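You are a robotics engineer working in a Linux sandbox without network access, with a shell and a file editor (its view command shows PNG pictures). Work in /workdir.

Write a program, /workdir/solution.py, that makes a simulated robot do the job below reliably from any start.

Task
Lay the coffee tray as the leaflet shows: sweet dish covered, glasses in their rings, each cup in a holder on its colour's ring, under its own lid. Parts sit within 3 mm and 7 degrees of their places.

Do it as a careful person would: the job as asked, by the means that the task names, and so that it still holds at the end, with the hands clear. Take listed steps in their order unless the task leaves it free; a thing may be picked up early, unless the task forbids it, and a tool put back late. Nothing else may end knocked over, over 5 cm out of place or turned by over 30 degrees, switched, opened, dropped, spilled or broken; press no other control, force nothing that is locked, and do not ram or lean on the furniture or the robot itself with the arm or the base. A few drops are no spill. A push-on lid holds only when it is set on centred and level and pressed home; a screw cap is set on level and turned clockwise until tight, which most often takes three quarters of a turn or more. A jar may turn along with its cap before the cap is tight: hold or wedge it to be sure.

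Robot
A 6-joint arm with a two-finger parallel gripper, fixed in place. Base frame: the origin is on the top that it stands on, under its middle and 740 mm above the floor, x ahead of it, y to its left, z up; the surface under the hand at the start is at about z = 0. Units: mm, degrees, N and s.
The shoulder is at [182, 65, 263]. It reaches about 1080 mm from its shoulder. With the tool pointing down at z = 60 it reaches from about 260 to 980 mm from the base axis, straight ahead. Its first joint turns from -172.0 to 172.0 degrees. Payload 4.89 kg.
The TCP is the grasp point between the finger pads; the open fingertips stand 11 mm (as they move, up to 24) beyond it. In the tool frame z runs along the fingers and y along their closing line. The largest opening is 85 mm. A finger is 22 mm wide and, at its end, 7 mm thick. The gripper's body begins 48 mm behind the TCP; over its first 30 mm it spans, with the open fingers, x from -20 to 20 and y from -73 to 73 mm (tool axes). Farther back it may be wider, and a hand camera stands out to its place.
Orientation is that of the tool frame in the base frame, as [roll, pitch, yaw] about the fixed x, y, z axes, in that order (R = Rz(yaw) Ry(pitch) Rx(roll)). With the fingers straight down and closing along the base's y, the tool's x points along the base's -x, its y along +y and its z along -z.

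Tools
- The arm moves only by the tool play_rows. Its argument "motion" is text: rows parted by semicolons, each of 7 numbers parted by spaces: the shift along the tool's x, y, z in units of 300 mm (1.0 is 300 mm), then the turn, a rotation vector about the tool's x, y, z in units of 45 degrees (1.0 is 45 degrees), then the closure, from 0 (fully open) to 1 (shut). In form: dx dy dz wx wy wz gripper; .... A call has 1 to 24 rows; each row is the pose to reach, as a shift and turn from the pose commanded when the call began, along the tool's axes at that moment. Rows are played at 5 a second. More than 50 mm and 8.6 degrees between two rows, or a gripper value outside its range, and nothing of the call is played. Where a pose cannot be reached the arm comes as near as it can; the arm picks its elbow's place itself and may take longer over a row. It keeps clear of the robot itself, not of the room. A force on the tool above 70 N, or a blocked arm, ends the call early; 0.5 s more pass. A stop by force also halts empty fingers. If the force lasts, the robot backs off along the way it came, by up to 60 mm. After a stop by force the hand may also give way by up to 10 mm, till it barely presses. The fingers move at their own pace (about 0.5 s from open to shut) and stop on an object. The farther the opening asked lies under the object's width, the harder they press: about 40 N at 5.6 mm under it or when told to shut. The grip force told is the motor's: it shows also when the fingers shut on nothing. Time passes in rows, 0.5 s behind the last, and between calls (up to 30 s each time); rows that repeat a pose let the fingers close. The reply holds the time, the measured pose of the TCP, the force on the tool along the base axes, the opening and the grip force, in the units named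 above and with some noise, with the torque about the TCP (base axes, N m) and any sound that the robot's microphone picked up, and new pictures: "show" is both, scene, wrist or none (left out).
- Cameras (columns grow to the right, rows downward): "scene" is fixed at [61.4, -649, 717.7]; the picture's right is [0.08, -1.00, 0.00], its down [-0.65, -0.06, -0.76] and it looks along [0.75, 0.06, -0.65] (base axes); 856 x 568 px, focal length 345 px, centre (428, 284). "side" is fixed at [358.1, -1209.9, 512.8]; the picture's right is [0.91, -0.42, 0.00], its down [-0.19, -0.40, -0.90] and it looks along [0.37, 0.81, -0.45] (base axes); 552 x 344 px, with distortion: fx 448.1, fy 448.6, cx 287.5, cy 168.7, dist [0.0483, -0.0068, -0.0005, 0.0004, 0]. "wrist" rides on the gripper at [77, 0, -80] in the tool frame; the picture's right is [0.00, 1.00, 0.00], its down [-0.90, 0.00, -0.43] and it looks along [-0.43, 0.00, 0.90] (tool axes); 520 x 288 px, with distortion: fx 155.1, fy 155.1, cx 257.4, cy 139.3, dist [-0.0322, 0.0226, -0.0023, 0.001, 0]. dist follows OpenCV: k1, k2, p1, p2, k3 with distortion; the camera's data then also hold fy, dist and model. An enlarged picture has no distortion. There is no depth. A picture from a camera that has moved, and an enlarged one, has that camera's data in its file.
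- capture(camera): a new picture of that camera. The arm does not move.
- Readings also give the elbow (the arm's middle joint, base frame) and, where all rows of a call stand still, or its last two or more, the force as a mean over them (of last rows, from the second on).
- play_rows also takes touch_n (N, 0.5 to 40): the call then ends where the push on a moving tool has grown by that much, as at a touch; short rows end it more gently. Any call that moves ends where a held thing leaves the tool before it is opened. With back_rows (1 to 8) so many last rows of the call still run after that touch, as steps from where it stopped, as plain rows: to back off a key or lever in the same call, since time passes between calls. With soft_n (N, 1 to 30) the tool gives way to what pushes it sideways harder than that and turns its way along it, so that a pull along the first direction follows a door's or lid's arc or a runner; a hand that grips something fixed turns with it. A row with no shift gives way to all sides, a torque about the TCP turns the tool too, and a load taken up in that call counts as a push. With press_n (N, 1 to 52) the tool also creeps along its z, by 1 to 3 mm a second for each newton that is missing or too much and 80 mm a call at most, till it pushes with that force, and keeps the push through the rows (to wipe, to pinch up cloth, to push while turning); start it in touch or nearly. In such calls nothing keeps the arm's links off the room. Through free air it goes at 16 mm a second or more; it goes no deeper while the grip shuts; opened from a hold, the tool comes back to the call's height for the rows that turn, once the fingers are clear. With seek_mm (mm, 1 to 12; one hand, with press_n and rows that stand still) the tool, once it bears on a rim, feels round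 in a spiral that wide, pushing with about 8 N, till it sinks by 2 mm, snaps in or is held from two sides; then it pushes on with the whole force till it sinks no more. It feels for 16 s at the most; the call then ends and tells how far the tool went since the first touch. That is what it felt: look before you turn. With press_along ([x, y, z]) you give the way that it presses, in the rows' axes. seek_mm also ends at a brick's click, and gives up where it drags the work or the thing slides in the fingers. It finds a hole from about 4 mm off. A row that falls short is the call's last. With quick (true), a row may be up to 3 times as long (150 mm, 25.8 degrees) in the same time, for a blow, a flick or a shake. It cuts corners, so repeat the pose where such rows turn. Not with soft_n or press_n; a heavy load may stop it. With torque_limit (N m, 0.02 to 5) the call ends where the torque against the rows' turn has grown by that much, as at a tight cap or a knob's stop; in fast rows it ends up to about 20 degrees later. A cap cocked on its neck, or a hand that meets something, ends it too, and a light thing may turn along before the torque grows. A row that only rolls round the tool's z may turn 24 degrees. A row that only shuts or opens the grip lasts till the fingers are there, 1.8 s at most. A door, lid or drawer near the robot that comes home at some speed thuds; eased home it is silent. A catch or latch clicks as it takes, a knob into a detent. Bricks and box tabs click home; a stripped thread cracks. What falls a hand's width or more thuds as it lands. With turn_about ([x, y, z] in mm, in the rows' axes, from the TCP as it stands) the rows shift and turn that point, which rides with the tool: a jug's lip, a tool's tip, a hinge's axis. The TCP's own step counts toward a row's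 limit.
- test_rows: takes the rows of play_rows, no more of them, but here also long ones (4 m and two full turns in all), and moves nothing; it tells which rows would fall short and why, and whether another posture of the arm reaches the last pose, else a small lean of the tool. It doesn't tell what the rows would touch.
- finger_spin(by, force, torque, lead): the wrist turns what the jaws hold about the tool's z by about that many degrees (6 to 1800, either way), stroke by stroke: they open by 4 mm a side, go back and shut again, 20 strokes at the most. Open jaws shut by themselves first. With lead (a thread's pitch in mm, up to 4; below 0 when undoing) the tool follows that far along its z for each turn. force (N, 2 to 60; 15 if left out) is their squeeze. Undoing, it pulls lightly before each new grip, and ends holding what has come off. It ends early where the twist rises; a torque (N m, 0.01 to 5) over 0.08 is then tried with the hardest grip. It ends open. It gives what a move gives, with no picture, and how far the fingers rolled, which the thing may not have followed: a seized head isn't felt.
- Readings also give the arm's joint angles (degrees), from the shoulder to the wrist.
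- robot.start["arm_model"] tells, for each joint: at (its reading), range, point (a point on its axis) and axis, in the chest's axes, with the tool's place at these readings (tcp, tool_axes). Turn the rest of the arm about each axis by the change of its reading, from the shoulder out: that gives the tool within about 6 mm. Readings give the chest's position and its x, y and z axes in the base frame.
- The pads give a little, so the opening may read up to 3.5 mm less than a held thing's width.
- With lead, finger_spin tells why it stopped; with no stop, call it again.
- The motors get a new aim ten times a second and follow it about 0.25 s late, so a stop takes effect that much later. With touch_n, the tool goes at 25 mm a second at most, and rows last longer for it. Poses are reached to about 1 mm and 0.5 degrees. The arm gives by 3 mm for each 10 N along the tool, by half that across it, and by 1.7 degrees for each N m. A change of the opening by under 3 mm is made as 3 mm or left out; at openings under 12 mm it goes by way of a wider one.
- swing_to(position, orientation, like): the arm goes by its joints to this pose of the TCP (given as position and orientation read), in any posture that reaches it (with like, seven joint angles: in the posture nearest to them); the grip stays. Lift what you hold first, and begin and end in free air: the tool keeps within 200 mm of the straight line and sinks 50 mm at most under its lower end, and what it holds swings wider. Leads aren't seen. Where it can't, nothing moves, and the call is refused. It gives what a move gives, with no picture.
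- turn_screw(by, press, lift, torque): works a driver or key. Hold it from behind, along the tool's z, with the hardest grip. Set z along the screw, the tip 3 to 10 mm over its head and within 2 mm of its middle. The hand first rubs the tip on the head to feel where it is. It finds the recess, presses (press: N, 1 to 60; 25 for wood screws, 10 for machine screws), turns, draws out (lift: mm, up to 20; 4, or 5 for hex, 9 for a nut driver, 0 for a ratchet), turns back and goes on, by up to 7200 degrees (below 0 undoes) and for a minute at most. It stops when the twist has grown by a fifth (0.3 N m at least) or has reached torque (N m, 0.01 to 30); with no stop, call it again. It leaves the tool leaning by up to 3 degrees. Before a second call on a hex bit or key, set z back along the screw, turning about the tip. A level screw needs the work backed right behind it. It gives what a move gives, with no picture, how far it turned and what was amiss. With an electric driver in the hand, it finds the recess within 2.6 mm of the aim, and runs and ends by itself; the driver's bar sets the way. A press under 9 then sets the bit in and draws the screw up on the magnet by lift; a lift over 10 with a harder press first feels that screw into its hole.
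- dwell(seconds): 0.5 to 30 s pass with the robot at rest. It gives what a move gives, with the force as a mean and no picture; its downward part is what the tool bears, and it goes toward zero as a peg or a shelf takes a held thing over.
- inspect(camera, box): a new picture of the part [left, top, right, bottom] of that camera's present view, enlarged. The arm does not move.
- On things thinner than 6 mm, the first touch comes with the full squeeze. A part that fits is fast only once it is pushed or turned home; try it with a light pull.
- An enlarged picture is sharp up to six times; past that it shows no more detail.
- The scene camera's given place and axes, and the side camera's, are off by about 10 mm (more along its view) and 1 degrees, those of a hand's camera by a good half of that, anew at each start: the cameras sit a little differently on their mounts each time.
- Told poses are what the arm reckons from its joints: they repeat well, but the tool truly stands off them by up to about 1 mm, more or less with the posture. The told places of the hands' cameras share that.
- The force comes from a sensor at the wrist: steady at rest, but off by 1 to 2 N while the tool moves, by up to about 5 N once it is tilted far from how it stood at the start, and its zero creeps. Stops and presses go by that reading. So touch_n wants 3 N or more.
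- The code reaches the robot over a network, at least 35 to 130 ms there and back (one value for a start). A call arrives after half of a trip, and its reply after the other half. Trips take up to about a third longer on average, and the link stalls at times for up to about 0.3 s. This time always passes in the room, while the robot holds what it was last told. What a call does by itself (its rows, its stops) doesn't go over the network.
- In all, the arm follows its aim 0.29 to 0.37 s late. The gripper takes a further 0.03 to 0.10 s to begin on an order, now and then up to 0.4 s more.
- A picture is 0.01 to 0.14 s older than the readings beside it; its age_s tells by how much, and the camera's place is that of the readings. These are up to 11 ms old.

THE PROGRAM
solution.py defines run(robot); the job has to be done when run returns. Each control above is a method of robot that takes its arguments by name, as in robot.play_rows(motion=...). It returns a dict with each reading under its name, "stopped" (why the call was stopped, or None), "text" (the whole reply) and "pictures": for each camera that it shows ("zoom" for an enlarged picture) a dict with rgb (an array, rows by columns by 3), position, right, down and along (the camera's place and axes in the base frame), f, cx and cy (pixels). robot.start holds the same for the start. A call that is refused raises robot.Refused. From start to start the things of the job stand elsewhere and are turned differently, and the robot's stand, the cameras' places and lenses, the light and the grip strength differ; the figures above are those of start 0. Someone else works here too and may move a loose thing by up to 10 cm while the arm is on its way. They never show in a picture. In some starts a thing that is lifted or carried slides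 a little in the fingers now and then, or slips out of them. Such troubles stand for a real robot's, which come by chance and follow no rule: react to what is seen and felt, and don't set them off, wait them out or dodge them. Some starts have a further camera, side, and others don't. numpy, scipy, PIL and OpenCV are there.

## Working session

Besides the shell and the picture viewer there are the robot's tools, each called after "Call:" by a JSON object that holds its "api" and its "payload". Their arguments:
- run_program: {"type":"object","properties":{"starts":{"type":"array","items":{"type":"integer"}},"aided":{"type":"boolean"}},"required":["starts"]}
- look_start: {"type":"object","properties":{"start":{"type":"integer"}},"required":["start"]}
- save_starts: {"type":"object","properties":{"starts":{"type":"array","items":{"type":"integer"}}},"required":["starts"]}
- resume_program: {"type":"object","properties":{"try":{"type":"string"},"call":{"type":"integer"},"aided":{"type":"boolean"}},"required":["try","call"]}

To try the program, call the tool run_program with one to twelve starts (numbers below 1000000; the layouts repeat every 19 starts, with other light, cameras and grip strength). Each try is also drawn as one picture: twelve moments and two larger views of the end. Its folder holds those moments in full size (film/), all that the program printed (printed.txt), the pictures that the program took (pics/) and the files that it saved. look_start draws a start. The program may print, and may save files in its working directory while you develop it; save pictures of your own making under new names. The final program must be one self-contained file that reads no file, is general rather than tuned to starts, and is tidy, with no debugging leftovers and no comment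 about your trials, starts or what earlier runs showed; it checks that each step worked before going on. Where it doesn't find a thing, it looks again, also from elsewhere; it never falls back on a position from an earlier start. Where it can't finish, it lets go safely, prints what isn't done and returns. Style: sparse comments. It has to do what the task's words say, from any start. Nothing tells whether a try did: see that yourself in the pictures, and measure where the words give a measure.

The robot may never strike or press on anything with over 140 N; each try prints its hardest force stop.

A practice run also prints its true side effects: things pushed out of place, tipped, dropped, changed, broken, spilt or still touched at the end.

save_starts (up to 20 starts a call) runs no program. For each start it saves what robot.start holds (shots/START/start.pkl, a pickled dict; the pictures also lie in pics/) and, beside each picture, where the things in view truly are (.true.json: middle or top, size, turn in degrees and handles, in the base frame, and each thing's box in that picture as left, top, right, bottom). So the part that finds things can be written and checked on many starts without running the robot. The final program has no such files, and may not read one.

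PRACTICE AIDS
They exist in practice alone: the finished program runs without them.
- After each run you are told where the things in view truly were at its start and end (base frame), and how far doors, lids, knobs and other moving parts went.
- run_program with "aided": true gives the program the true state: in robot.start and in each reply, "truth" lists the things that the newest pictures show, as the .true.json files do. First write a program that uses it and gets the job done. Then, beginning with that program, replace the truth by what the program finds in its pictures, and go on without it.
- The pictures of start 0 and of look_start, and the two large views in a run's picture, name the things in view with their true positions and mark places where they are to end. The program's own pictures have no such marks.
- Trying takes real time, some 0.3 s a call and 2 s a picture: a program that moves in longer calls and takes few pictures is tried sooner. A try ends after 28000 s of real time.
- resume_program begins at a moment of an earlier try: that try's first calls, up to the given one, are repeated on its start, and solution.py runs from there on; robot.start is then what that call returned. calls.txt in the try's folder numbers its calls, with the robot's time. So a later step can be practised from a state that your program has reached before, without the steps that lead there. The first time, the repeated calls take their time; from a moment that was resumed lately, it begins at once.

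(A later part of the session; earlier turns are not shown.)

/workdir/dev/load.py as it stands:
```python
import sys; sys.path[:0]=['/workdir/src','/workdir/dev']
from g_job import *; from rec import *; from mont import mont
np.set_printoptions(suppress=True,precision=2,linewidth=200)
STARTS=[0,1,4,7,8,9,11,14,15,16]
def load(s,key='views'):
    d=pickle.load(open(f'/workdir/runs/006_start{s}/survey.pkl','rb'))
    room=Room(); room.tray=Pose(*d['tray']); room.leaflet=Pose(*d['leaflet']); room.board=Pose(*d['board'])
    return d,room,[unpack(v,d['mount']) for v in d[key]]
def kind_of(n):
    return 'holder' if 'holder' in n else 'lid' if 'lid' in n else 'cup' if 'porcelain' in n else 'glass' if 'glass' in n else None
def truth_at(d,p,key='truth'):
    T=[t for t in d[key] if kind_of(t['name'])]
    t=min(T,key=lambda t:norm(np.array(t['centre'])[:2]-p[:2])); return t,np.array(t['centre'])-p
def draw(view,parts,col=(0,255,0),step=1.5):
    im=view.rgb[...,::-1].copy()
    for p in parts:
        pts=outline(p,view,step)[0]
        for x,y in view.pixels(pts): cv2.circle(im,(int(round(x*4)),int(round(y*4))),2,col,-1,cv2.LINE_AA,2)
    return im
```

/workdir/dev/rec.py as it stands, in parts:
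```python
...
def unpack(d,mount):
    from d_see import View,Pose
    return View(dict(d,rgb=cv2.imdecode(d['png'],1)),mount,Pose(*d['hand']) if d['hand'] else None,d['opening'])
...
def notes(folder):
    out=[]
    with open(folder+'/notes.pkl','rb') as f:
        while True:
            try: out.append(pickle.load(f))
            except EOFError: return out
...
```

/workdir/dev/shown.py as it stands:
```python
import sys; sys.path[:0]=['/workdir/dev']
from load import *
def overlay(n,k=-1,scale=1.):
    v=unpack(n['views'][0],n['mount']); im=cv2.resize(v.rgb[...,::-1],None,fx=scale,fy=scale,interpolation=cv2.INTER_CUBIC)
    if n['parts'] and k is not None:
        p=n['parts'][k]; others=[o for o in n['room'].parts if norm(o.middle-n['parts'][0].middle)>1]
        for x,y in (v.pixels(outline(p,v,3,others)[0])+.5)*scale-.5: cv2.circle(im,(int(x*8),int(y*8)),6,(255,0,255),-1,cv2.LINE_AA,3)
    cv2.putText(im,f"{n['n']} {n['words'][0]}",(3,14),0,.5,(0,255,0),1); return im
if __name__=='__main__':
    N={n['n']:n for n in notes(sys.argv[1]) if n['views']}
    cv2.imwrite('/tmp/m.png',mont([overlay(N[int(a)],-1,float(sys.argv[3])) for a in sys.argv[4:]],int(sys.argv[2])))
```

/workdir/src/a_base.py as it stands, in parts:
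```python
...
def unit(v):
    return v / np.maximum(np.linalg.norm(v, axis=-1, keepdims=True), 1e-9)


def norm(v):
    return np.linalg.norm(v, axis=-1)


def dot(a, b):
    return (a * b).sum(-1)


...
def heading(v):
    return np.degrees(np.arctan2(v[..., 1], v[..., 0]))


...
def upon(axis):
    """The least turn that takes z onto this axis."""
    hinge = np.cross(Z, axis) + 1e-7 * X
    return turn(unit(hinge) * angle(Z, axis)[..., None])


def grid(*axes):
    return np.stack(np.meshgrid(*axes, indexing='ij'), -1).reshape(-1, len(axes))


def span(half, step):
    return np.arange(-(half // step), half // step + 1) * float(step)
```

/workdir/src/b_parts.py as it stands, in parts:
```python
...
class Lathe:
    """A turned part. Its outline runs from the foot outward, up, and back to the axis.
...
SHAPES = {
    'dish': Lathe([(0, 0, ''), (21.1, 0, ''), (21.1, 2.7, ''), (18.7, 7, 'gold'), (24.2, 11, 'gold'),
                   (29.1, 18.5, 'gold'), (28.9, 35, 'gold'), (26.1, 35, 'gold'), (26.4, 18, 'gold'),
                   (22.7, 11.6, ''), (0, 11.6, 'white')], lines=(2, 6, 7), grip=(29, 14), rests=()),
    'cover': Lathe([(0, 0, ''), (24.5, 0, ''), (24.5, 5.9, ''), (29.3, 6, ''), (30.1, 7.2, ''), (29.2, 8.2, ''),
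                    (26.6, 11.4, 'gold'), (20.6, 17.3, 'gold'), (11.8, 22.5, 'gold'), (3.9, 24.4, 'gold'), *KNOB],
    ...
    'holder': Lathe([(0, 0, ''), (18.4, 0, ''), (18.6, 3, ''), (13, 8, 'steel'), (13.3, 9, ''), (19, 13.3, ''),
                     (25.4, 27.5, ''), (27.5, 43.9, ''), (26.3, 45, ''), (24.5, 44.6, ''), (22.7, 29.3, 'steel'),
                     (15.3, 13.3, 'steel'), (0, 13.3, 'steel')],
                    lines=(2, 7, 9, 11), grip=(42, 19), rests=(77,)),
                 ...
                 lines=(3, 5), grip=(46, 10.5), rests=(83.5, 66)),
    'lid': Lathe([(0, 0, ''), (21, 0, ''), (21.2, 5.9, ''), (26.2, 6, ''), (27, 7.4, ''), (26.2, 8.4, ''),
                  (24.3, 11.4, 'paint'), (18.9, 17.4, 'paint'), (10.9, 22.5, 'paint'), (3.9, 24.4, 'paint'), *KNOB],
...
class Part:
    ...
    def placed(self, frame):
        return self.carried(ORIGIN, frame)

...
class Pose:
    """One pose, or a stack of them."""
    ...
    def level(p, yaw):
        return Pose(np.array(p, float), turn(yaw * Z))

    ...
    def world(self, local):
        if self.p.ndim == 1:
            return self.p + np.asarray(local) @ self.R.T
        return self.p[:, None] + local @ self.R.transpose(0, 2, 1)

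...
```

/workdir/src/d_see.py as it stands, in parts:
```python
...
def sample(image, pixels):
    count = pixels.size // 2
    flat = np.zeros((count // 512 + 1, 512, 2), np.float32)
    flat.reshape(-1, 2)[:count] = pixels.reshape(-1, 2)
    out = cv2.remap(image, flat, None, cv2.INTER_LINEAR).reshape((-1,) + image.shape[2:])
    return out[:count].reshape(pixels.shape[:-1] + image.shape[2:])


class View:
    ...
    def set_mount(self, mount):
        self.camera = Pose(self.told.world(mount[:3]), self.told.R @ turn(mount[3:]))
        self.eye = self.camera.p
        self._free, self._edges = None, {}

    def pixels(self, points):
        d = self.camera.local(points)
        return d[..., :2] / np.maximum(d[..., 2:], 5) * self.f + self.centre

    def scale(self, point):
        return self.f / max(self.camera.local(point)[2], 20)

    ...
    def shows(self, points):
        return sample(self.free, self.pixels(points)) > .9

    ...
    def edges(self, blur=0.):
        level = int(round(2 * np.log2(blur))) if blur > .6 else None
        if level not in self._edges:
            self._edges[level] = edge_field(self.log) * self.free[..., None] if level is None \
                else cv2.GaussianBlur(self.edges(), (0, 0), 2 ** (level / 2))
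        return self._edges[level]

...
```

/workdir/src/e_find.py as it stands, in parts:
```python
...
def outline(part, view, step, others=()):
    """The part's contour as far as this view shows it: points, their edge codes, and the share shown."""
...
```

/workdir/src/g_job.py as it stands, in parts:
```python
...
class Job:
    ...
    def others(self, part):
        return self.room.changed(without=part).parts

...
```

```bash
cd /workdir; cat solution.py; ls runs/ | tail -30; cat > dev/tcal.py <<'EOF'
import sys; sys.path[:0]=['/workdir/dev']
from load import *
cv2.setNumThreads(1)
KINDS=['holder']*4+['glass']*4+['dish']
def sight2(view,tray):
    out=[]
    for k,c in enumerate(RINGS):
        ring=Part(KINDS[k]+' ring',tray.world(c*[1,1,0]),Z)
        if view.shows(ring.hull).all():
            seen=fit(ring,[view],(1.2,1.2,0,0,0,0),step=3,tries=48)
            out.append((view,k,view.pixels(seen.at(RING_Z)),seen.match))
    return out
def adjust2(sightings,tray,mount,wz):
    views=list({id(s[0]):s[0] for s in sightings}.values())
    def misses(q):
        for view in views: view.set_mount(q[4:])
        rings=Pose.level(q[:3],q[3]).world(RINGS)
        seen=[(view.pixels(rings[k])-pixel)/view.scale(rings[k]) for view,k,pixel,_ in sightings]
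        return np.concatenate(seen+[[wz*(q[2]-TRAY_Z)],.3*q[4:]/[7,7,12,.8,.8,.8]])
    q=least_squares(misses,np.r_[tray.p,heading(tray.R[:,0]),mount],loss='soft_l1',f_scale=.4).x
    return Pose.level(q[:3],q[3]),q[4:],misses(q)[:-7].reshape(-1,2)
if __name__=='__main__':
  R={}
  for s in map(int,sys.argv[1:]):
    d=pickle.load(open(f'/workdir/runs/018_start{s}/calib.pkl','rb'))
    tray=d['tray'] if isinstance(d['tray'],Pose) else Pose(*d['tray']); mount=d['mount']; n=d['n']
    V=[unpack(v,mount) for v in d['views']]
    print(s,'old',mount,d['log'][-1][1:5])
    t=time.time(); S=[sight2(v,tray) for v in V]; print('time',time.time()-t,[len(x) for x in S],'match',[round(float(np.median([a[3] for a in x])),2) for x in S if x])
    for name,idx in (('far',[0,3,4,5,6,7,8]),('close',range(n,len(V))),('all',[0,3,4,5,6,7,8,*range(n,len(V))])):
        for wz in (.01,100):
            ss=[x for i in idx for x in S[i] if x[3]>.4]
            t2,m2,res=adjust2(ss,tray,mount,wz)
            print('  ',name,wz,len(ss),m2,t2.p,'%.2f'%heading(t2.R[:,0]),'res %.2f'%np.median(norm(res)))
            R[s,name,wz]=m2
  pickle.dump(R,open('/tmp/mounts.pkl','wb'))
EOF
python dev/tcal.py 0 1 2 4 7
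```

```text
import sys; sys.path[:0]=['/workdir/src','/workdir/dev']
from g_job import *
from rec import *
def run(robot):
    job=Job(robot); eyes=job.eyes; shots=[]
    pic=eyes.picture
    def picture(box=None):
        v=pic(box); shots.append(v); return v
    eyes.picture=picture
    eyes.set_up(); tray=job.room.tray; n=len(shots)
    away=heading(-tray.R[:,1])
    for swing in (0,-90,90,-45,45,135,-135):
        R=hand_pose(away+swing,0.); pose=Pose(tray.world([0,0,0])+60*Z+20*compass(away+swing),R)
        ok=job.room.clearance(Pose.join([pose]),85)[0]>8 and eyes.travel(pose)
        if ok: eyes.close_up(tray.p,95)
    pickle.dump(dict(views=[pack(v) for v in shots],n=n,mount=eyes.mount,tray=(tray.p,tray.R),log=eyes.log),open('calib.pkl','wb'))
    print(n,len(shots),eyes.mount.round(2))
006_start0
006_start1
006_start11
006_start14
006_start15
006_start16
006_start4
006_start7
006_start8
006_start9
007_start0
008_start0
009_start0
010_start0
011_start0
012_start0
013_start0
014_start0
015_start1
015_start2
015_start4
015_start7
016_start0
017_start1
017_start3
018_start0
018_start1
018_start2
018_start4
018_start7
0 old [-0.45 -3.28  3.37  0.44 -0.19  0.4 ] (np.float64(690.5393363441227), np.float64(-350.40482059321585), np.float64(15.883178097097309), np.float64(45.08200317801843))
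time 1.2034902572631836 [9, 6, 8, 9, 9, 7, 7, 7, 5, 3, 3, 3, 6, 6, 4, 5] match [0.0, 0.0, 0.0, 0.72, 0.68, 0.7, 0.72, 0.66, 0.75, 0.72, 0.74, 0.7, 0.68, 0.73, 0.75, 0.7]
   far 0.01 48 [-0.19 -3.51  3.75  0.4  -0.22  0.43] [ 690.71 -350.36   15.65] 44.98 res 0.42
   far 100 48 [-0.18 -3.42  3.38  0.4  -0.22  0.43] [ 690.71 -350.34   16.  ] 44.99 res 0.42
   close 0.01 30 [-0.81  0.59 -5.42  0.23 -0.   -0.01] [ 690.87 -350.19   25.67] 45.45 res 0.49
   close 100 30 [-0.83 -3.55  3.3   0.24 -0.   -0.01] [ 690.88 -350.18   16.  ] 45.45 res 0.50
   all 0.01 78 [-0.37 -3.34  3.77  0.43 -0.19  0.48] [ 690.79 -350.28   15.57] 44.93 res 0.45
   all 100 78 [-0.37 -3.11  3.36  0.45 -0.19  0.47] [ 690.8  -350.27   16.  ] 44.94 res 0.46
1 old [-2.93  0.04 11.73  0.62  0.33  0.22] (np.float64(549.4273877462779), np.float64(-280.3374640186527), np.float64(16.32867777031406), np.float64(44.94713610475821))
time 1.1551523208618164 [9, 7, 7, 9, 9, 7, 7, 7, 5, 3, 3, 3, 5, 5, 4, 5] match [0.59, 0.0, 0.0, 0.66, 0.7, 0.71, 0.67, 0.68, 0.76, 0.71, 0.64, 0.68, 0.62, 0.67, 0.7, 0.72]
   far 0.01 49 [-2.74 -0.34 11.81  0.56  0.3   0.25] [ 549.51 -280.39   16.04] 44.94 res 0.55
   far 100 49 [-2.74 -0.36 11.84  0.55  0.3   0.25] [ 549.51 -280.39   16.  ] 44.94 res 0.54
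   close 0.01 28 [-2.66  2.73  6.45  0.61  0.24  0.14] [ 549.28 -280.41   21.96] 45.03 res 0.36
   close 100 28 [-2.66  0.18 11.84  0.62  0.25  0.14] [ 549.29 -280.4    16.  ] 45.03 res 0.37
   all 0.01 77 [-2.81  0.15 12.04  0.67  0.29  0.26] [ 549.38 -280.42   15.81] 44.92 res 0.46
   all 100 77 [-2.81  0.26 11.86  0.68  0.29  0.26] [ 549.39 -280.41   16.  ] 44.92 res 0.45
2 old [-3.41  3.97 -0.2  -0.06 -0.29 -0.39] (np.float64(690.0627185339027), np.float64(-351.46475605282706), np.float64(16.003908923145282), np.float64(45.05919234707459))
time 1.1090691089630127 [9, 4, 5, 9, 8, 7, 7, 7, 5, 3, 3, 3, 5, 5, 5, 5] match [0.0, 0.0, 0.0, 0.72, 0.68, 0.7, 0.71, 0.68, 0.74, 0.75, 0.74, 0.72, 0.68, 0.73, 0.74, 0.73]
   far 0.01 43 [-3.22  4.46 -0.07  0.05 -0.34 -0.26] [ 690.27 -351.39   16.1 ] 44.85 res 0.56
   far 100 43 [-3.23  4.41  0.03  0.04 -0.34 -0.26] [ 690.26 -351.39   16.  ] 44.84 res 0.55
   close 0.01 29 [-3.1   1.83  4.03 -0.25 -0.42 -0.14] [ 690.27 -351.48   11.41] 44.75 res 0.36
   close 100 29 [-3.12  3.79 -0.12 -0.25 -0.41 -0.14] [ 690.28 -351.48   16.  ] 44.75 res 0.35
   all 0.01 72 [-3.29  4.53  0.09  0.05 -0.34 -0.25] [ 690.25 -351.45   15.91] 44.85 res 0.54
   all 100 72 [-3.29  4.58  0.01  0.06 -0.34 -0.25] [ 690.26 -351.45   16.  ] 44.86 res 0.52
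4 old [-2.47 -5.37 -0.18 -0.44  0.29 -0.68] (np.float64(653.9947266013016), np.float64(-245.1511052901756), np.float64(16.18063172917444), np.float64(45.05714029049437))
time 1.1738150119781494 [9, 6, 8, 9, 9, 7, 7, 7, 5, 3, 3, 3, 6, 7, 5, 5] match [0.0, 0.0, 0.0, 0.69, 0.69, 0.69, 0.69, 0.68, 0.73, 0.74, 0.66, 0.7, 0.67, 0.69, 0.72, 0.71]
   far 0.01 44 [-2.6  -4.58  0.95 -0.23  0.3  -0.48] [ 654.23 -245.07   15.3 ] 44.81 res 0.55
   far 100 44 [-2.53 -4.5   0.18 -0.25  0.3  -0.5 ] [ 654.26 -245.03   16.  ] 44.82 res 0.50
   close 0.01 32 [-1.78 -2.19 -6.67 -0.41  0.02 -0.02] [ 653.83 -244.75   22.38] 44.34 res 0.63
   close 100 32 [-1.77 -4.92 -0.91 -0.41  0.02 -0.02] [ 653.84 -244.75   16.  ] 44.33 res 0.64
   all 0.01 76 [-2.42 -5.15 -0.12 -0.39  0.25 -0.48] [ 654.   -244.88   15.55] 44.80 res 0.68
   all 100 76 [-2.42 -4.9  -0.54 -0.36  0.26 -0.49] [ 654.02 -244.87   16.  ] 44.81 res 0.68
7 old [-3.91  1.4  -5.66 -0.   -0.11  0.01] (np.float64(655.6736425924026), np.float64(-315.7931202348895), np.float64(15.905349212355517), np.float64(45.07845329306933))
time 1.1610569953918457 [9, 5, 6, 9, 9, 7, 7, 7, 5, 2, 3, 3, 5, 5, 5, 5] match [0.0, 0.0, 0.0, 0.65, 0.63, 0.66, 0.65, 0.63, 0.71, 0.69, 0.61, 0.69, 0.59, 0.62, 0.66, 0.68]
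   far 0.01 44 [-4.62  2.34 -5.05  0.23  0.06 -0.01] [ 655.7  -315.66   15.67] 45.00 res 0.67
   far 100 44 [-4.6   2.47 -5.38  0.24  0.06 -0.01] [ 655.72 -315.64   16.  ] 45.00 res 0.67
   close 0.01 28 [-3.92  0.33 -0.61  0.21 -0.09 -0.03] [ 655.84 -315.54   10.76] 45.04 res 0.37
   close 100 28 [-3.92  2.58 -5.34  0.21 -0.09 -0.03] [ 655.84 -315.54   16.  ] 45.04 res 0.36
   all 0.01 72 [-4.36  2.69 -5.08  0.3   0.03 -0.02] [ 655.79 -315.61   15.75] 45.02 res 0.60
   all 100 72 [-4.37  2.84 -5.3   0.31  0.03 -0.02] [ 655.8 -315.6   16. ] 45.03 res 0.61
```

```bash
cd /workdir; for s in 2 7; do echo start $s; grep -E "^(MOVE|held|  refit|look|seat)" runs/015_start$s/log.txt | awk '/^MOVE/{k=$2" "$3} /^held/{print k, $0}' | cut -c1-130 | awk '{c[$1$2]++; if (c[$1$2]<=2) print}'; done
```

```text
start 2
dish [642.1 held [0.5 -0.9 0.0] 0.57 free [1.2 -1.3 -0.5] 1.41 0.61 #81 t102
dish [642.1 held [0.1 -0.0 -0.0] 0.54 free [1.3 -0.2 -0.7] 1.57 0.56 #85 t108
cover [1054.6 held [-0.6 -0.7 0.0] 0.50 free [-0.4 -0.5 0.1] 0.77 0.50 #100 t129
cover [1054.6 held [0.2 0.0 0.0] 0.53 free [0.7 0.2 -0.1] 1.21 0.52 #104 t134
glass [405.3 held [0.3 -0.4 0.0] 0.65 free [-0.0 0.0 0.2] 0.80 0.68 #119 t154
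glass [405.3 held [-0.4 -0.1 0.0] 0.65 free [0.9 -0.7 1.0] 1.04 0.68 #123 t160
glass [764.8 held [-0.6 0.2 0.0] 0.66 free [-0.7 0.9 -0.2] 1.22 0.70 #138 t179
glass [764.8 held [1.0 -0.5 0.0] 0.65 free [1.8 0.1 -0.6] 1.20 0.70 #142 t185
glass [854.8 held [0.9 -0.3 0.0] 0.64 free [0.1 -0.8 0.4] 0.94 0.67 #157 t205
glass [854.8 held [0.5 0.0 0.0] 0.64 free [-0.4 -0.2 0.7] 0.23 0.67 #161 t210
glass [327.8 held [0.3 0.6 0.0] 0.62 free [-0.1 1.1 -0.2] 0.86 0.66 #176 t232
glass [327.8 held [-0.1 -0.3 0.0] 0.65 free [0.3 0.1 -0.4] 1.00 0.69 #180 t238
holder [703.9 held [0.1 -0.8 -0.0] 0.63 free [-0.9 -0.8 0.9] 0.58 0.66 #195 t257
holder [703.9 held [0.1 0.7 0.0] 0.63 free [-0.8 0.6 0.8] 0.66 0.63 #199 t262
holder [889.0 held [0.0 -0.3 0.0] 0.55 free [-1.1 -0.2 1.2] 0.89 0.60 #214 t283
holder [889.0 held [0.1 0.2 0.0] 0.56 free [-1.1 -0.0 0.9] 0.86 0.62 #218 t288
holder [838.6 held [0.9 0.7 -0.0] 0.59 free [0.3 0.8 0.6] 0.42 0.63 #233 t309
holder [838.6 held [-0.2 0.2 0.0] 0.60 free [-1.1 0.5 0.7] 0.67 0.62 #237 t315
holder [500.5 held [-0.6 0.8 -0.0] 0.62 free [-1.3 0.7 0.4] 0.59 0.65 #252 t334
holder [500.5 held [0.2 -0.2 0.0] 0.62 free [-0.5 -0.2 0.4] 0.62 0.64 #256 t340
blue cup held [0.2 0.1 -0.0] 0.66 free [0.1 0.2 0.0] 0.23 0.66 #271 t361
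blue cup held [0.1 0.1 -0.0] 0.67 free [0.2 0.5 -0.1] 0.63 0.67 #275 t368
red cup held [0.0 -0.2 0.0] 0.66 free [-0.2 -0.1 0.5] 0.09 0.67 #290 t385
red cup held [0.2 0.0 0.0] 0.65 free [0.1 -0.2 0.4] 0.14 0.66 #294 t392
green cup held [-0.5 -0.1 0.0] 0.64 free [-1.1 0.2 0.9] 0.41 0.64 #309 t412
green cup held [0.0 -0.1 -0.0] 0.65 free [0.0 -0.1 -0.2] 0.24 0.65 #313 t418
yellow cup held [-0.0 0.0 0.0] 0.66 free [-0.3 -0.2 0.3] 0.46 0.68 #328 t438
yellow cup held [0.1 0.0 0.0] 0.66 free [-0.6 0.1 0.7] 0.30 0.65 #332 t445
blue lid held [-0.2 -0.5 -0.0] 0.56 free [0.4 -0.4 -0.7] 0.91 0.57 #347 t463
blue lid held [0.0 0.1 0.0] 0.56 free [1.0 0.0 -0.2] 1.69 0.55 #351 t469
red lid held [0.7 -0.4 0.0] 0.52 free [1.3 -0.6 -1.6] 0.27 0.58 #366 t490
red lid held [-0.1 -0.3 -0.0] 0.52 free [0.6 -0.2 -1.6] 0.51 0.55 #370 t496
green lid held [0.6 -1.2 -0.0] 0.57 free [1.3 -1.0 -0.7] 0.76 0.58 #385 t517
green lid held [-0.3 0.3 -0.0] 0.54 free [0.8 0.4 -0.5] 1.06 0.59 #389 t523
yellow lid held [-0.1 -0.5 -0.0] 0.56 free [-0.6 -0.1 1.5] 1.28 0.62 #404 t541
yellow lid held [0.0 -0.2 -0.0] 0.43 free [-2.6 0.2 2.2] 2.02 0.59 #408 t546
start 7
dish [623.1 held [-0.0 -0.2 -0.0] 0.63 free [0.4 -0.2 -0.3] 0.40 0.64 #81 t107
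dish [623.1 held [-0.0 -0.1 0.0] 0.57 free [0.8 -0.3 -0.9] 0.27 0.60 #85 t113
cover [989.2 held [0.4 0.2 -0.0] 0.46 free [0.1 0.2 1.2] 0.72 0.48 #100 t134
cover [989.2 held [0.1 -0.1 -0.0] 0.51 free [0.2 -0.0 0.7] 1.16 0.52 #104 t140
glass [438.0 held [0.0 0.5 0.0] 0.57 free [-0.8 0.3 2.6] 0.19 0.58 #119 t160
glass [438.0 held [0.0 -0.0 -0.0] 0.63 free [0.0 0.2 1.7] 0.98 0.64 #123 t166
glass [727.7 held [0.4 -0.0 0.0] 0.59 free [0.3 0.2 -0.5] 0.79 0.61 #138 t184
glass [727.7 held [0.3 -0.0 0.0] 0.60 free [0.3 0.3 0.6] 0.42 0.64 #142 t190
glass [361.7 held [0.2 -0.8 0.0] 0.64 free [-0.1 -1.0 -0.1] 0.55 0.65 #157 t211
glass [361.7 held [0.5 0.0 0.0] 0.63 free [0.3 0.1 0.1] 0.28 0.63 #161 t217
glass [1059.2 held [0.2 -0.5 -0.0] 0.55 free [-0.3 -0.8 1.9] 0.56 0.58 #176 t237
glass [1059.2 held [0.2 0.1 -0.0] 0.46 free [-1.1 -0.3 1.7] 0.63 0.49 #180 t242
holder [432.1 held [0.4 -0.4 -0.0] 0.59 free [-0.4 -0.3 0.9] 0.56 0.60 #195 t261
holder [432.1 held [0.0 0.0 -0.0] 0.57 free [-1.5 0.1 1.2] 1.35 0.61 #199 t266
holder [906.6 held [0.6 -1.0 0.0] 0.57 free [-0.3 -1.0 0.8] 0.82 0.60 #214 t286
holder [906.6 held [0.2 -0.1 0.0] 0.58 free [-0.9 -0.1 0.7] 1.10 0.62 #218 t292
holder [804.1 held [-0.2 -0.6 0.0] 0.54 free [-1.5 -0.4 0.9] 0.99 0.59 #233 t312
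holder [804.1 held [0.3 0.1 0.0] 0.58 free [-0.9 0.3 1.2] 0.60 0.60 #237 t318
holder [374.5 held [0.6 -0.3 0.0] 0.56 free [-0.7 -0.4 1.2] 0.76 0.59 #252 t338
holder [374.5 held [0.1 -0.1 0.0] 0.58 free [-0.8 0.1 0.9] 0.73 0.57 #256 t344
blue cup held [0.1 0.1 0.0] 0.68 free [-0.5 0.1 0.4] 0.51 0.68 #271 t363
blue cup held [0.6 -0.0 -0.0] 0.65 free [0.7 0.1 0.1] 0.43 0.66 #275 t369
red cup held [0.2 0.1 0.0] 0.61 free [-0.8 0.2 1.1] 0.28 0.62 #290 t389
red cup held [0.0 -0.2 -0.0] 0.63 free [-0.1 -0.2 0.2] 0.36 0.64 #294 t396
green cup held [0.3 -0.0 0.0] 0.63 free [-0.4 0.3 0.7] 0.68 0.64 #309 t418
green cup held [0.0 -0.1 0.0] 0.62 free [0.2 0.5 0.1] 0.67 0.64 #313 t425
yellow cup held [0.0 -0.5 -0.0] 0.63 free [-0.2 -0.1 0.7] 0.36 0.64 #328 t443
yellow cup held [0.0 0.1 0.0] 0.62 free [0.7 0.3 -0.3] 0.57 0.63 #332 t450
blue lid held [-0.4 -0.0 0.0] 0.58 free [0.3 0.0 0.3] 1.31 0.61 #347 t470
blue lid held [0.4 -0.2 0.0] 0.58 free [0.9 0.0 -0.2] 0.86 0.62 #351 t476
red lid held [0.4 -0.1 0.0] 0.58 free [0.7 0.1 0.6] 1.61 0.59 #366 t494
red lid held [-0.1 0.1 -0.0] 0.56 free [0.3 0.3 0.3] 1.28 0.55 #370 t500
green lid held [-0.2 0.2 0.0] 0.55 free [0.1 0.4 1.0] 1.89 0.54 #385 t521
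green lid held [0.4 0.3 0.0] 0.55 free [1.2 0.3 0.5] 2.01 0.58 #389 t527
yellow lid held [0.8 0.1 -0.0] 0.54 free [0.2 0.1 0.7] 0.74 0.56 #925 t1025
yellow lid held [-0.5 0.2 0.0] 0.46 free [-2.2 0.2 -0.3] 3.08 0.59 #929 t1030
```

```bash
cd /workdir; cat > dev/tbias.py <<'EOF'
import sys; sys.path[:0]=['/workdir/dev']
from load import *
from collections import defaultdict
cv2.setNumThreads(1)
for run in sys.argv[1:]:
    N=notes('/workdir/runs/'+run); out=defaultdict(list)
    print(run,N[-1]['mount'])
    for n in N:
        if n['words'][0] in('look','seat') and n['parts'][1].tilt<8 and n['parts'][1].match>.45:
            p=n['parts'][1]
            if len(out[n['words'][0],p.kind])>=6: continue
            v=unpack(n['views'][0],n['mount']); others=[o for o in n['room'].parts if norm(o.middle-n['parts'][0].middle)>1]
            if n['words'][0]=='seat': others.append(n['held'].part.placed(v.hand))
            ray=unit(v.eye-p.middle); ax=upon(ray)
            f=fit(p,[v],(.7,.7,2,0,0,0),axes=ax,others=others)
            out[n['words'][0],p.kind].append((dot(f.middle-p.middle,ray),f.match-p.match,norm(v.eye-p.middle)))
    for k,a in out.items():
        a=np.array(a); print('  ',k,'toward eye',a[:,0].round(1),'gain',a[:,1].mean().round(2),'dist',a[:,2].mean().round())
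EOF
python dev/tbias.py 013_start0 015_start2 015_start4 015_start7
```

```text
013_start0 [-0.26 -3.26  3.31  0.45 -0.21  0.33]
   ('look', 'dish') toward eye [0.4 0.6 0.1] gain 0.0 dist 176.0
   ('seat', 'dish ring') toward eye [-0.1] gain 0.17 dist 168.0
   ('look', 'cover') toward eye [-1.  -0.3 -0.5  0.7] gain 0.01 dist 189.0
   ('seat', 'dish') toward eye [0.5] gain 0.0 dist 190.0
   ('look', 'glass') toward eye [0.5 0.6 0.5 0.4 0.4 0.8] gain 0.0 dist 190.0
   ('seat', 'glass ring') toward eye [-0.2  0.5  0.9  0.4 -0.2 -0.4] gain 0.17 dist 197.0
   ('look', 'holder') toward eye [-1.2 -0.2  0.1  0.2 -0.2 -0. ] gain 0.0 dist 180.0
   ('seat', 'holder ring') toward eye [ 0.2  0.4  0.2 -0.3] gain 0.17 dist 176.0
   ('look', 'cup') toward eye [-0.3  0.7  1.  -0.1  0.  -0.7] gain 0.0 dist 187.0
   ('seat', 'holder') toward eye [ 0.2  0.2 -0.2 -0.2] gain 0.0 dist 203.0
   ('look', 'lid') toward eye [1.9 2.4 1.4 2.  0.3 2.2] gain 0.02 dist 182.0
   ('seat', 'cup') toward eye [ 0.4 -0.8 -0.  -0.7] gain 0.0 dist 195.0
015_start2 [-3.64  3.94 -0.18 -0.06 -0.25 -0.4 ]
   ('look', 'dish') toward eye [0.2 0.8 1. ] gain 0.01 dist 176.0
   ('seat', 'dish ring') toward eye [0.2] gain 0.0 dist 167.0
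   ('look', 'cover') toward eye [ 0.  -0.3  0.2] gain 0.0 dist 184.0
   ('seat', 'dish') toward eye [-0.4] gain -0.01 dist 184.0
   ('look', 'glass') toward eye [ 0.5  0.3 -0.7  0.8  0.5  1.7] gain 0.0 dist 188.0
   ('seat', 'glass ring') toward eye [ 0.4 -0.   0.1 -0.1] gain 0.0 dist 195.0
   ('look', 'holder') toward eye [-0.7 -0.3  0.3 -1.  -1.2 -0.6] gain 0.01 dist 180.0
   ('seat', 'holder ring') toward eye [ 0.5 -0.1  0.7  0.4] gain 0.0 dist 174.0
   ('look', 'cup') toward eye [-0.   1.3  0.5 -0.5  0.1 -1.2] gain 0.01 dist 190.0
   ('seat', 'holder') toward eye [-0.   0.2  0.1 -0.1] gain 0.0 dist 207.0
   ('look', 'lid') toward eye [1.1 0.8 1.5 2.1 2.7 2.5] gain 0.03 dist 185.0
   ('seat', 'cup') toward eye [1.3 0.8 0.6 0.2 1.1 0.4] gain 0.01 dist 201.0
015_start4 [-2.5  -5.34  0.14 -0.41  0.29 -0.67]
   ('look', 'dish') toward eye [-0.7 -0.9 -1. ] gain 0.01 dist 175.0
   ('seat', 'dish ring') toward eye [-0.5] gain 0.01 dist 165.0
   ('look', 'cover') toward eye [-2.2 -1.9 -0.9] gain 0.03 dist 184.0
   ('seat', 'dish') toward eye [-0.8] gain 0.01 dist 182.0
   ('look', 'glass') toward eye [-3.1 -1.5 -0.4 -0.2 -0.2  0.9] gain 0.01 dist 188.0
   ('seat', 'glass ring') toward eye [-1.2 -0.8 -0.7 -1.2] gain 0.01 dist 193.0
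   ('look', 'holder') toward eye [-2.  -1.9 -1.6 -1.1 -1.1 -1.1] gain 0.03 dist 179.0
   ('seat', 'holder ring') toward eye [-0.8 -1.  -0.8 -0.9] gain 0.01 dist 173.0
   ('look', 'cup') toward eye [ 0.5 -0.3 -0.5 -1.  -1.9 -1.3] gain 0.01 dist 189.0
   ('seat', 'holder') toward eye [-0.8 -0.9 -1.4 -0.6] gain 0.01 dist 203.0
   ('look', 'lid') toward eye [1.2 0.8 0.9 1.2 1.1 1.4] gain 0.01 dist 188.0
   ('seat', 'cup') toward eye [-0.3 -0.8  0.7  0.7] gain 0.01 dist 203.0
015_start7 [-4.02  1.48 -5.67  0.01 -0.09  0.  ]
   ('look', 'dish') toward eye [0.4 0.6 0.3] gain 0.0 dist 181.0
   ('seat', 'dish ring') toward eye [-0.2] gain -0.0 dist 172.0
   ('look', 'cover') toward eye [-0.9 -0.4 -0.2] gain 0.0 dist 192.0
   ('seat', 'dish') toward eye [-0.4] gain -0.01 dist 200.0
   ('look', 'glass') toward eye [-0.5 -0.5 -0.9  0.7  1.   2. ] gain 0.01 dist 195.0
   ('seat', 'glass ring') toward eye [-0.3 -0.7 -0.6 -0.1] gain 0.0 dist 198.0
   ('look', 'holder') toward eye [ 0.5 -0.4 -0.   0.1 -0.4 -0.7] gain 0.0 dist 185.0
   ('seat', 'holder ring') toward eye [-0.1  0.2 -0.1  0.1] gain 0.0 dist 179.0
   ('look', 'cup') toward eye [ 0.6  0.7  1.4 -1.6 -0.8 -0. ] gain 0.01 dist 194.0
   ('seat', 'holder') toward eye [-0.3  0.3  0.5  0.6] gain 0.0 dist 210.0
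   ('look', 'lid') toward eye [0.2 0.1 2.3 1.8 1.2 2.3] gain 0.01 dist 192.0
   ('seat', 'cup') toward eye [1.  0.7 1.4 0.4 0.6 1.6] gain 0.01 dist 213.0
```

```bash
cd /workdir; cat dev/tshape.py dev/why.py; python dev/shown.py runs/015_start2 3 1.6 $(python - <<'EOF'
import sys; sys.path[:0]=['/workdir/dev']
from load import *
N=notes('/workdir/runs/015_start2')
L=[n['n'] for n in N if n['views'] and (n['words'][0]=='look' and 'lid' in n['words'][1] or n['words'][0]=='held' and n['held'].part.kind=='lid')]
print(*L[5:11])
EOF
)
```

```text
import sys; sys.path[:0]=['/workdir/dev']
from load import *
out,mount=pickle.load(open('/workdir/runs/012_start0/shapes.pkl','rb')); q=pickle.load(open('/tmp/q.pkl','rb'))
ims=[]
for k,(p,vs) in enumerate(out):
    p=replace(p,foot=p.foot+np.r_[q[6+2*k:8+2*k],0]); E=[]
    for j,d in enumerate(vs):
        v=unpack(d,mount)
        a=fit(replace(p,foot=p.foot+[1,-1,0]),[v],(2,2,0,0,0,0)); b=fit(a,[v],(1,1,1.5,3,3,0))
        u=unit((p.foot-v.eye)*[1,1,0]); w=np.cross(Z,u)
        E.append([(a.foot-p.foot)@u,(a.foot-p.foot)@w,a.match,(b.middle-p.middle)@u,(b.middle-p.middle)[2],b.tilt,b.match])
        if j in(0,len(vs)//2): ims.append(draw(v,[p],(255,0,255),2)[:,110:410])
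    print(p.name,np.mean(E,0),np.std(E,0))
cv2.imwrite('/tmp/m.png',mont(ims,6))
import sys; sys.path[:0]=['/workdir/dev']
from load import *
def why(room,pose,opening):
    poses=Pose.join([pose]); J,links,radii=solve_arm(poses); c,sz=hand_balls(opening); hand=poses.world(c)
    a=(room.gap(links)-radii)[0]-8; b=(room.gap(hand)-sz)[0]-2; f=room.gap(poses.world(finger_points(opening)))[0]
    return f'link {a.argmin()} {a.min():.0f} at {links[0,a.argmin()].round()} hand {c[b.argmin()].round()} {b.min():.0f} finger {f.min():.0f} J{J[0].round()}'
if __name__=='__main__':
  P,r=pickle.load(open(f'/tmp/parts9.pkl','rb')); room=Room(r.tray,r.board,r.leaflet,P)
  p=[p for p in P if p.kind=='dish'][0]; print(room.leaflet.world(LEAFLET).round())
  for h in holds(p):
    if h.cost not in (5,6): continue
    poses=h.poses(p,np.arange(0,360,10.)); J=solve_arm(poses)[0]
    for k in np.flatnonzero(reachable(J)): print(h.lean,why(room,poses[k],h.width+14))
```

View /tmp/m.png

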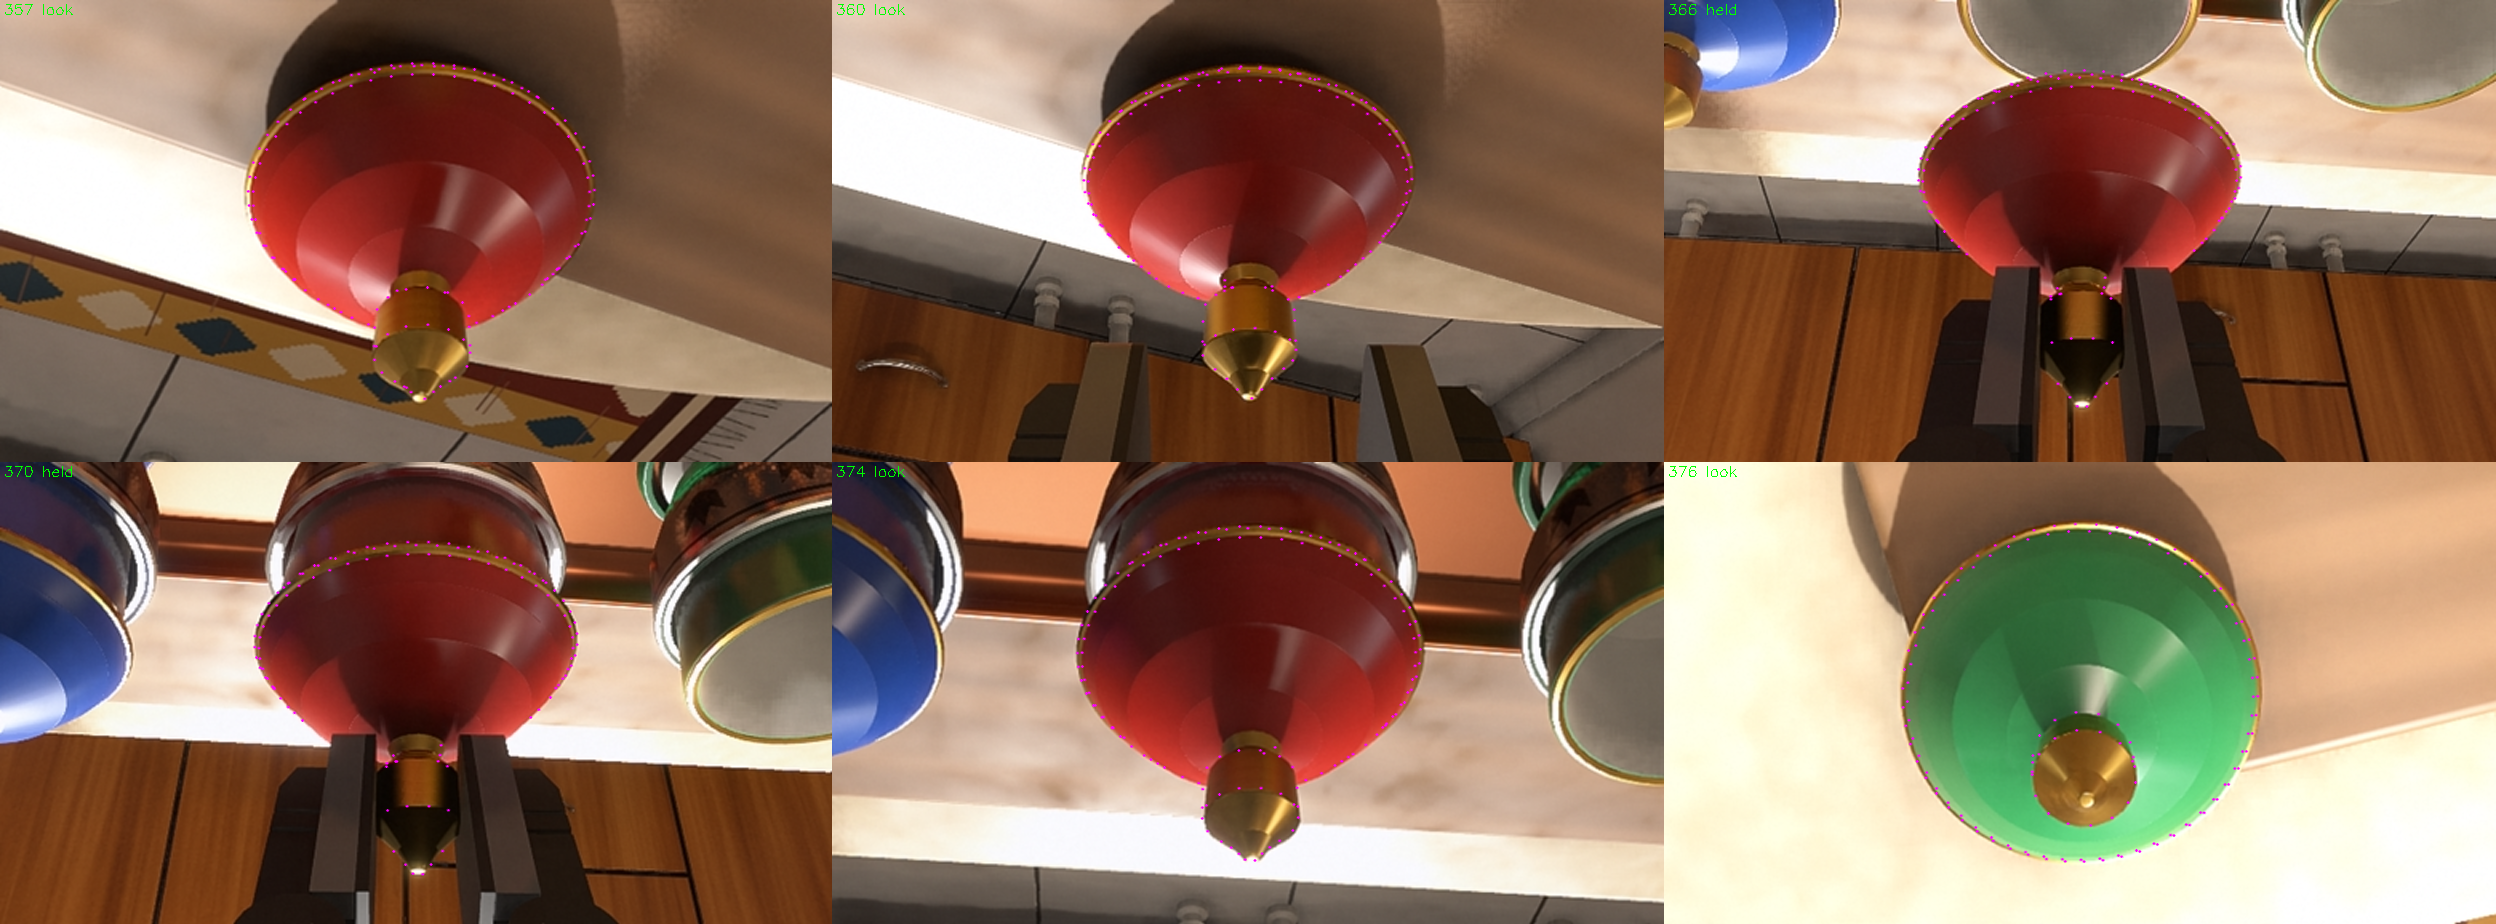

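```bash
cd /workdir; cat > dev/topt.py <<'EOF'
import sys; sys.path[:0]=['/workdir/dev']
from load import *
import b_parts
cv2.setNumThreads(1)
kind=sys.argv[1]; rng=np.random.default_rng(0)
D=[]
for run in ['013_start0','015_start2','015_start7','015_start4']:
    N=notes('/workdir/runs/'+run); c=0
    L=[n for n in N if n['words'][0] in('look','seat') and n['parts'][1].kind==kind and n['parts'][1].tilt<.1 and n['parts'][1].match>.48]
    for n in L[:9]:
        p=n['parts'][1]; v=unpack(n['views'][0],n['mount']); others=[o for o in n['room'].parts if norm(o.middle-n['parts'][0].middle)>1]
        if n['words'][0]=='seat': others.append(n['held'].part.placed(v.hand))
        D.append((p,v,others))
print(len(D),sorted({round(float(p.foot[2]),1) for p,_,_ in D}))
old=SHAPES[kind]; rz=old.rz.copy()
G=grid(span(.9,.15),span(.9,.15),[0])
def build(rz): 
    return Lathe([(r,z,s) for (r,z),s in zip(rz,['']+old.stuff)],old.lines,(old.grip_z,old.grip_depth),old.rests,old.beads,old.clear)
def score(rz):
    SHAPES[kind]=build(rz); tot=[]
    for p,v,others in D:
        pts,code,_=outline(p,v,1.5,others)
        tot.append((dot(sample(v.edges(),v.pixels(pts+G[:,None])),code).sum(1)/(norm(code).sum()+20)).max())
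    return np.mean(tot)
best=score(rz); print(best)
idx=list(map(int,sys.argv[2].split(',')))
for step in (.3,.15):
  for rep in range(2):
    for group in [[k] for k in idx]+[idx[:3],idx]:
        for c in (0,1):
            for s in (step,-step):
                t=rz.copy(); t[group,c]+=s; sc=score(t)
                if sc>best+.0007: best,rz=sc,t; break
    print(step,best,[(k,*rz[k].round(2).tolist()) for k in idx],flush=True)
EOF
(python dev/topt.py lid 3,4,5,6,7,8,11,12,13,14 > /tmp/o1 &  python dev/topt.py holder 2,5,6,7,9,11 > /tmp/o2; wait); cat /tmp/o1 /tmp/o2
```

```text
36 [12.0, 71.0]
0.6771088536409096
0.3 0.7121939717888547 [(3, 26.5, 5.7), (4, 27.3, 6.8), (5, 26.5, 7.8), (6, 24.3, 11.4), (7, 18.9, 17.4), (8, 10.9, 22.5), (11, 6.6, 31.3), (12, 6.9, 38.3), (13, 3.1, 42.7), (14, 1.0, 45.3)]
0.3 0.7163720581287403 [(3, 26.5, 5.4), (4, 27.3, 6.2), (5, 26.5, 7.5), (6, 24.3, 11.1), (7, 18.9, 17.1), (8, 10.9, 22.2), (11, 6.6, 30.7), (12, 6.9, 38.0), (13, 3.1, 42.4), (14, 1.0, 45.0)]
0.15 0.7183995053931217 [(3, 26.5, 5.4), (4, 27.3, 6.2), (5, 26.5, 7.5), (6, 24.3, 11.1), (7, 18.9, 17.1), (8, 10.9, 22.2), (11, 6.45, 30.55), (12, 6.9, 38.0), (13, 3.1, 42.4), (14, 1.0, 45.0)]
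0.15 0.7183995053931217 [(3, 26.5, 5.4), (4, 27.3, 6.2), (5, 26.5, 7.5), (6, 24.3, 11.1), (7, 18.9, 17.1), (8, 10.9, 22.2), (11, 6.45, 30.55), (12, 6.9, 38.0), (13, 3.1, 42.4), (14, 1.0, 45.0)]
36 [12.0, 16.0]
0.7027844488005148
0.3 0.7154122446840119 [(2, 18.6, 2.7), (5, 19.0, 13.0), (6, 25.1, 27.2), (7, 27.5, 43.9), (9, 24.5, 44.0), (11, 15.3, 12.7)]
0.3 0.7154122446840119 [(2, 18.6, 2.7), (5, 19.0, 13.0), (6, 25.1, 27.2), (7, 27.5, 43.9), (9, 24.5, 44.0), (11, 15.3, 12.7)]
0.15 0.7177704646894864 [(2, 18.6, 2.85), (5, 19.0, 13.15), (6, 25.25, 27.35), (7, 27.5, 43.9), (9, 24.5, 44.0), (11, 15.3, 12.7)]
0.15 0.7177704646894864 [(2, 18.6, 2.85), (5, 19.0, 13.15), (6, 25.25, 27.35), (7, 27.5, 43.9), (9, 24.5, 44.0), (11, 15.3, 12.7)]
```

```bash
cd /workdir; python - <<'EOF'
import re
p='src/b_parts.py'; s=open(p).read()
s=s.replace("(21.2, 5.9, ''), (26.2, 6, ''), (27, 7.4, ''), (26.2, 8.4, ''),","(21.2, 5.7, ''), (26.5, 5.8, ''), (27.3, 6.9, ''), (26.5, 8.1, ''),")
s=s.replace("(25.4, 27.5, ''), (27.5, 43.9, ''), (26.3, 45, ''), (24.5, 44.6, '')","(25.3, 27.4, ''), (27.5, 43.9, ''), (26.3, 45, ''), (24.5, 44.2, '')").replace("(15.3, 13.3, 'steel'), (0, 13.3, 'steel')","(15.3, 13, 'steel'), (0, 13, 'steel')")
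open(p,'w').write(s)
EOF
python dev/tbias.py 015_start2 015_start7 | grep -E "lid|holder'|start"; ls /tmp/parts*.pkl; python dev/why.py | head -40
```

```text
015_start2 [-3.64  3.94 -0.18 -0.06 -0.25 -0.4 ]
   ('look', 'holder') toward eye [ 0.2  0.   0.6 -0.9  0.1 -0.4] gain 0.01 dist 180.0
   ('seat', 'holder') toward eye [0.3 0.4 0.5 0.1] gain 0.0 dist 207.0
   ('look', 'lid') toward eye [-1.1 -1.1 -0.4 -0.3  1.2  0.3] gain 0.04 dist 185.0
015_start7 [-4.02  1.48 -5.67  0.01 -0.09  0.  ]
   ('look', 'holder') toward eye [ 0.7 -0.2 -0.1  0.2 -0.4 -0.2] gain 0.02 dist 185.0
   ('seat', 'holder') toward eye [-0.   0.6  0.7  0.7] gain 0.01 dist 210.0
   ('look', 'lid') toward eye [-2.1 -1.5  0.3 -0.5 -0.3  0.1] gain 0.02 dist 192.0
/tmp/parts0.pkl
/tmp/parts1.pkl
/tmp/parts11.pkl
/tmp/parts14.pkl
/tmp/parts15.pkl
/tmp/parts16.pkl
/tmp/parts4.pkl
/tmp/parts7.pkl
/tmp/parts8.pkl
/tmp/parts9.pkl
[[ 426. -516.    0.]
 [ 448.  -97.    0.]
 [ 299.  -89.  258.]
 [ 277. -508.  258.]]
35.0 link 1 -35 at [319. -77. 291.] hand [ 82.   0. -92.] 4 finger 7 J[-47.  83.  25. 141. 103.  19.]
35.0 link 1 -27 at [316. -83. 300.] hand [ 82.   0. -92.] -9 finger 7 J[-49.  81.  31. 146.  96.   9.]
35.0 link 1 -23 at [313. -89. 305.] hand [ 82.   0. -92.] -15 finger 7 J[-50.  80.  33. 148.  90.  -0.]
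35.0 link 1 -21 at [310. -96. 307.] hand [ 82.   0. -92.] -15 finger 7 J[-52.  79.  34. 148.  83. -10.]
35.0 link 1 -22 at [ 307. -103.  306.] hand [ 82.   0. -92.] -15 finger 7 J[-54.  79.  33. 145.  77. -20.]
35.0 link 1 -26 at [ 305. -110.  302.] hand [ 82.   0. -92.] -9 finger 7 J[-55.  80.  30. 141.  71. -30.]
35.0 link 1 -35 at [ 303. -116.  293.] hand [ 82.   0. -92.] 8 finger 7 J[-56.  83.  25. 133.  66. -41.]
42.0 link 0 -45 at [266. -72. 278.] hand [ 82.   0. -92.] 7 finger 7 J[-59.  85.  23. 133.  55. -51.]
42.0 link 1 -33 at [322. -67. 279.] hand [ 82.   0. -92.] -20 finger 7 J[-45.  86.  23. 145. 113.  28.]
42.0 link 1 -31 at [319. -74. 294.] hand [ 82.   0. -92.] 2 finger 7 J[-47.  82.  31. 153. 105.  18.]
42.0 link 1 -25 at [316. -81. 302.] hand [ 82.   0. -92.] -16 finger 7 J[-48.  80.  36. 158.  98.   9.]
42.0 link 1 -21 at [313. -89. 307.] hand [ 82.   0. -92.] -30 finger 7 J[-50.  79.  39. 160.  90.  -0.]
42.0 link 1 -19 at [309. -97. 309.] hand [ 82.   0. -92.] -30 finger 7 J[-52.  79.  40. 160.  82.  -9.]
42.0 link 0 -20 at [269. -55. 296.] hand [ 82.   0. -92.] -30 finger 7 J[-54.  79.  39. 157.  74. -19.]
42.0 link 0 -26 at [268. -61. 293.] hand [ 82.   0. -92.] -16 finger 7 J[-56.  80.  36. 152.  67. -28.]
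42.0 link 0 -34 at [267. -67. 288.] hand [ 82.   0. -92.] 5 finger 7 J[-57.  82.  31. 144.  60. -39.]
-28.0 link 1 -28 at [ 309. -102.  300.] hand [ -7. -46. -29.] 24 finger 7 J[-53.  81.  25. 132.  79. 159.]
-28.0 link 1 -34 at [ 307. -107.  294.] hand [ -7. -46. -29.] 24 finger 7 J[-54.  82.  21. 128.  75. 149.]
```

Call:
{"api": "look_start", "payload": {"start": 9}}

```text
time: 0.0
position: [511.4, 75.9, 294.5]
orientation: [-180.0, 0.1, 179.9]
wrist_force: [0.0, 0.0, 0.0]
ft_torque: [0.0, 0.0, 0.0]
grip_width: 85.2
grip_force: 0.1
joint angles: [-7.4, -3.3, 0.0, 115.9, 112.7, 90.0, -7.4]
elbow: [37.0, 10.0, 687.0]
chest position: [0.1, 0.2, 263.0]
chest axes: [[1.0, -0.0004, 0.0], [0.0004, 1.0, 0.0], [0.0, 0.0, 1.0]]
pictures: runs/019_start9/pics/000_scene.png, runs/019_start9/pics/000_wrist.png, runs/019_start9/pics/000_side.png
```

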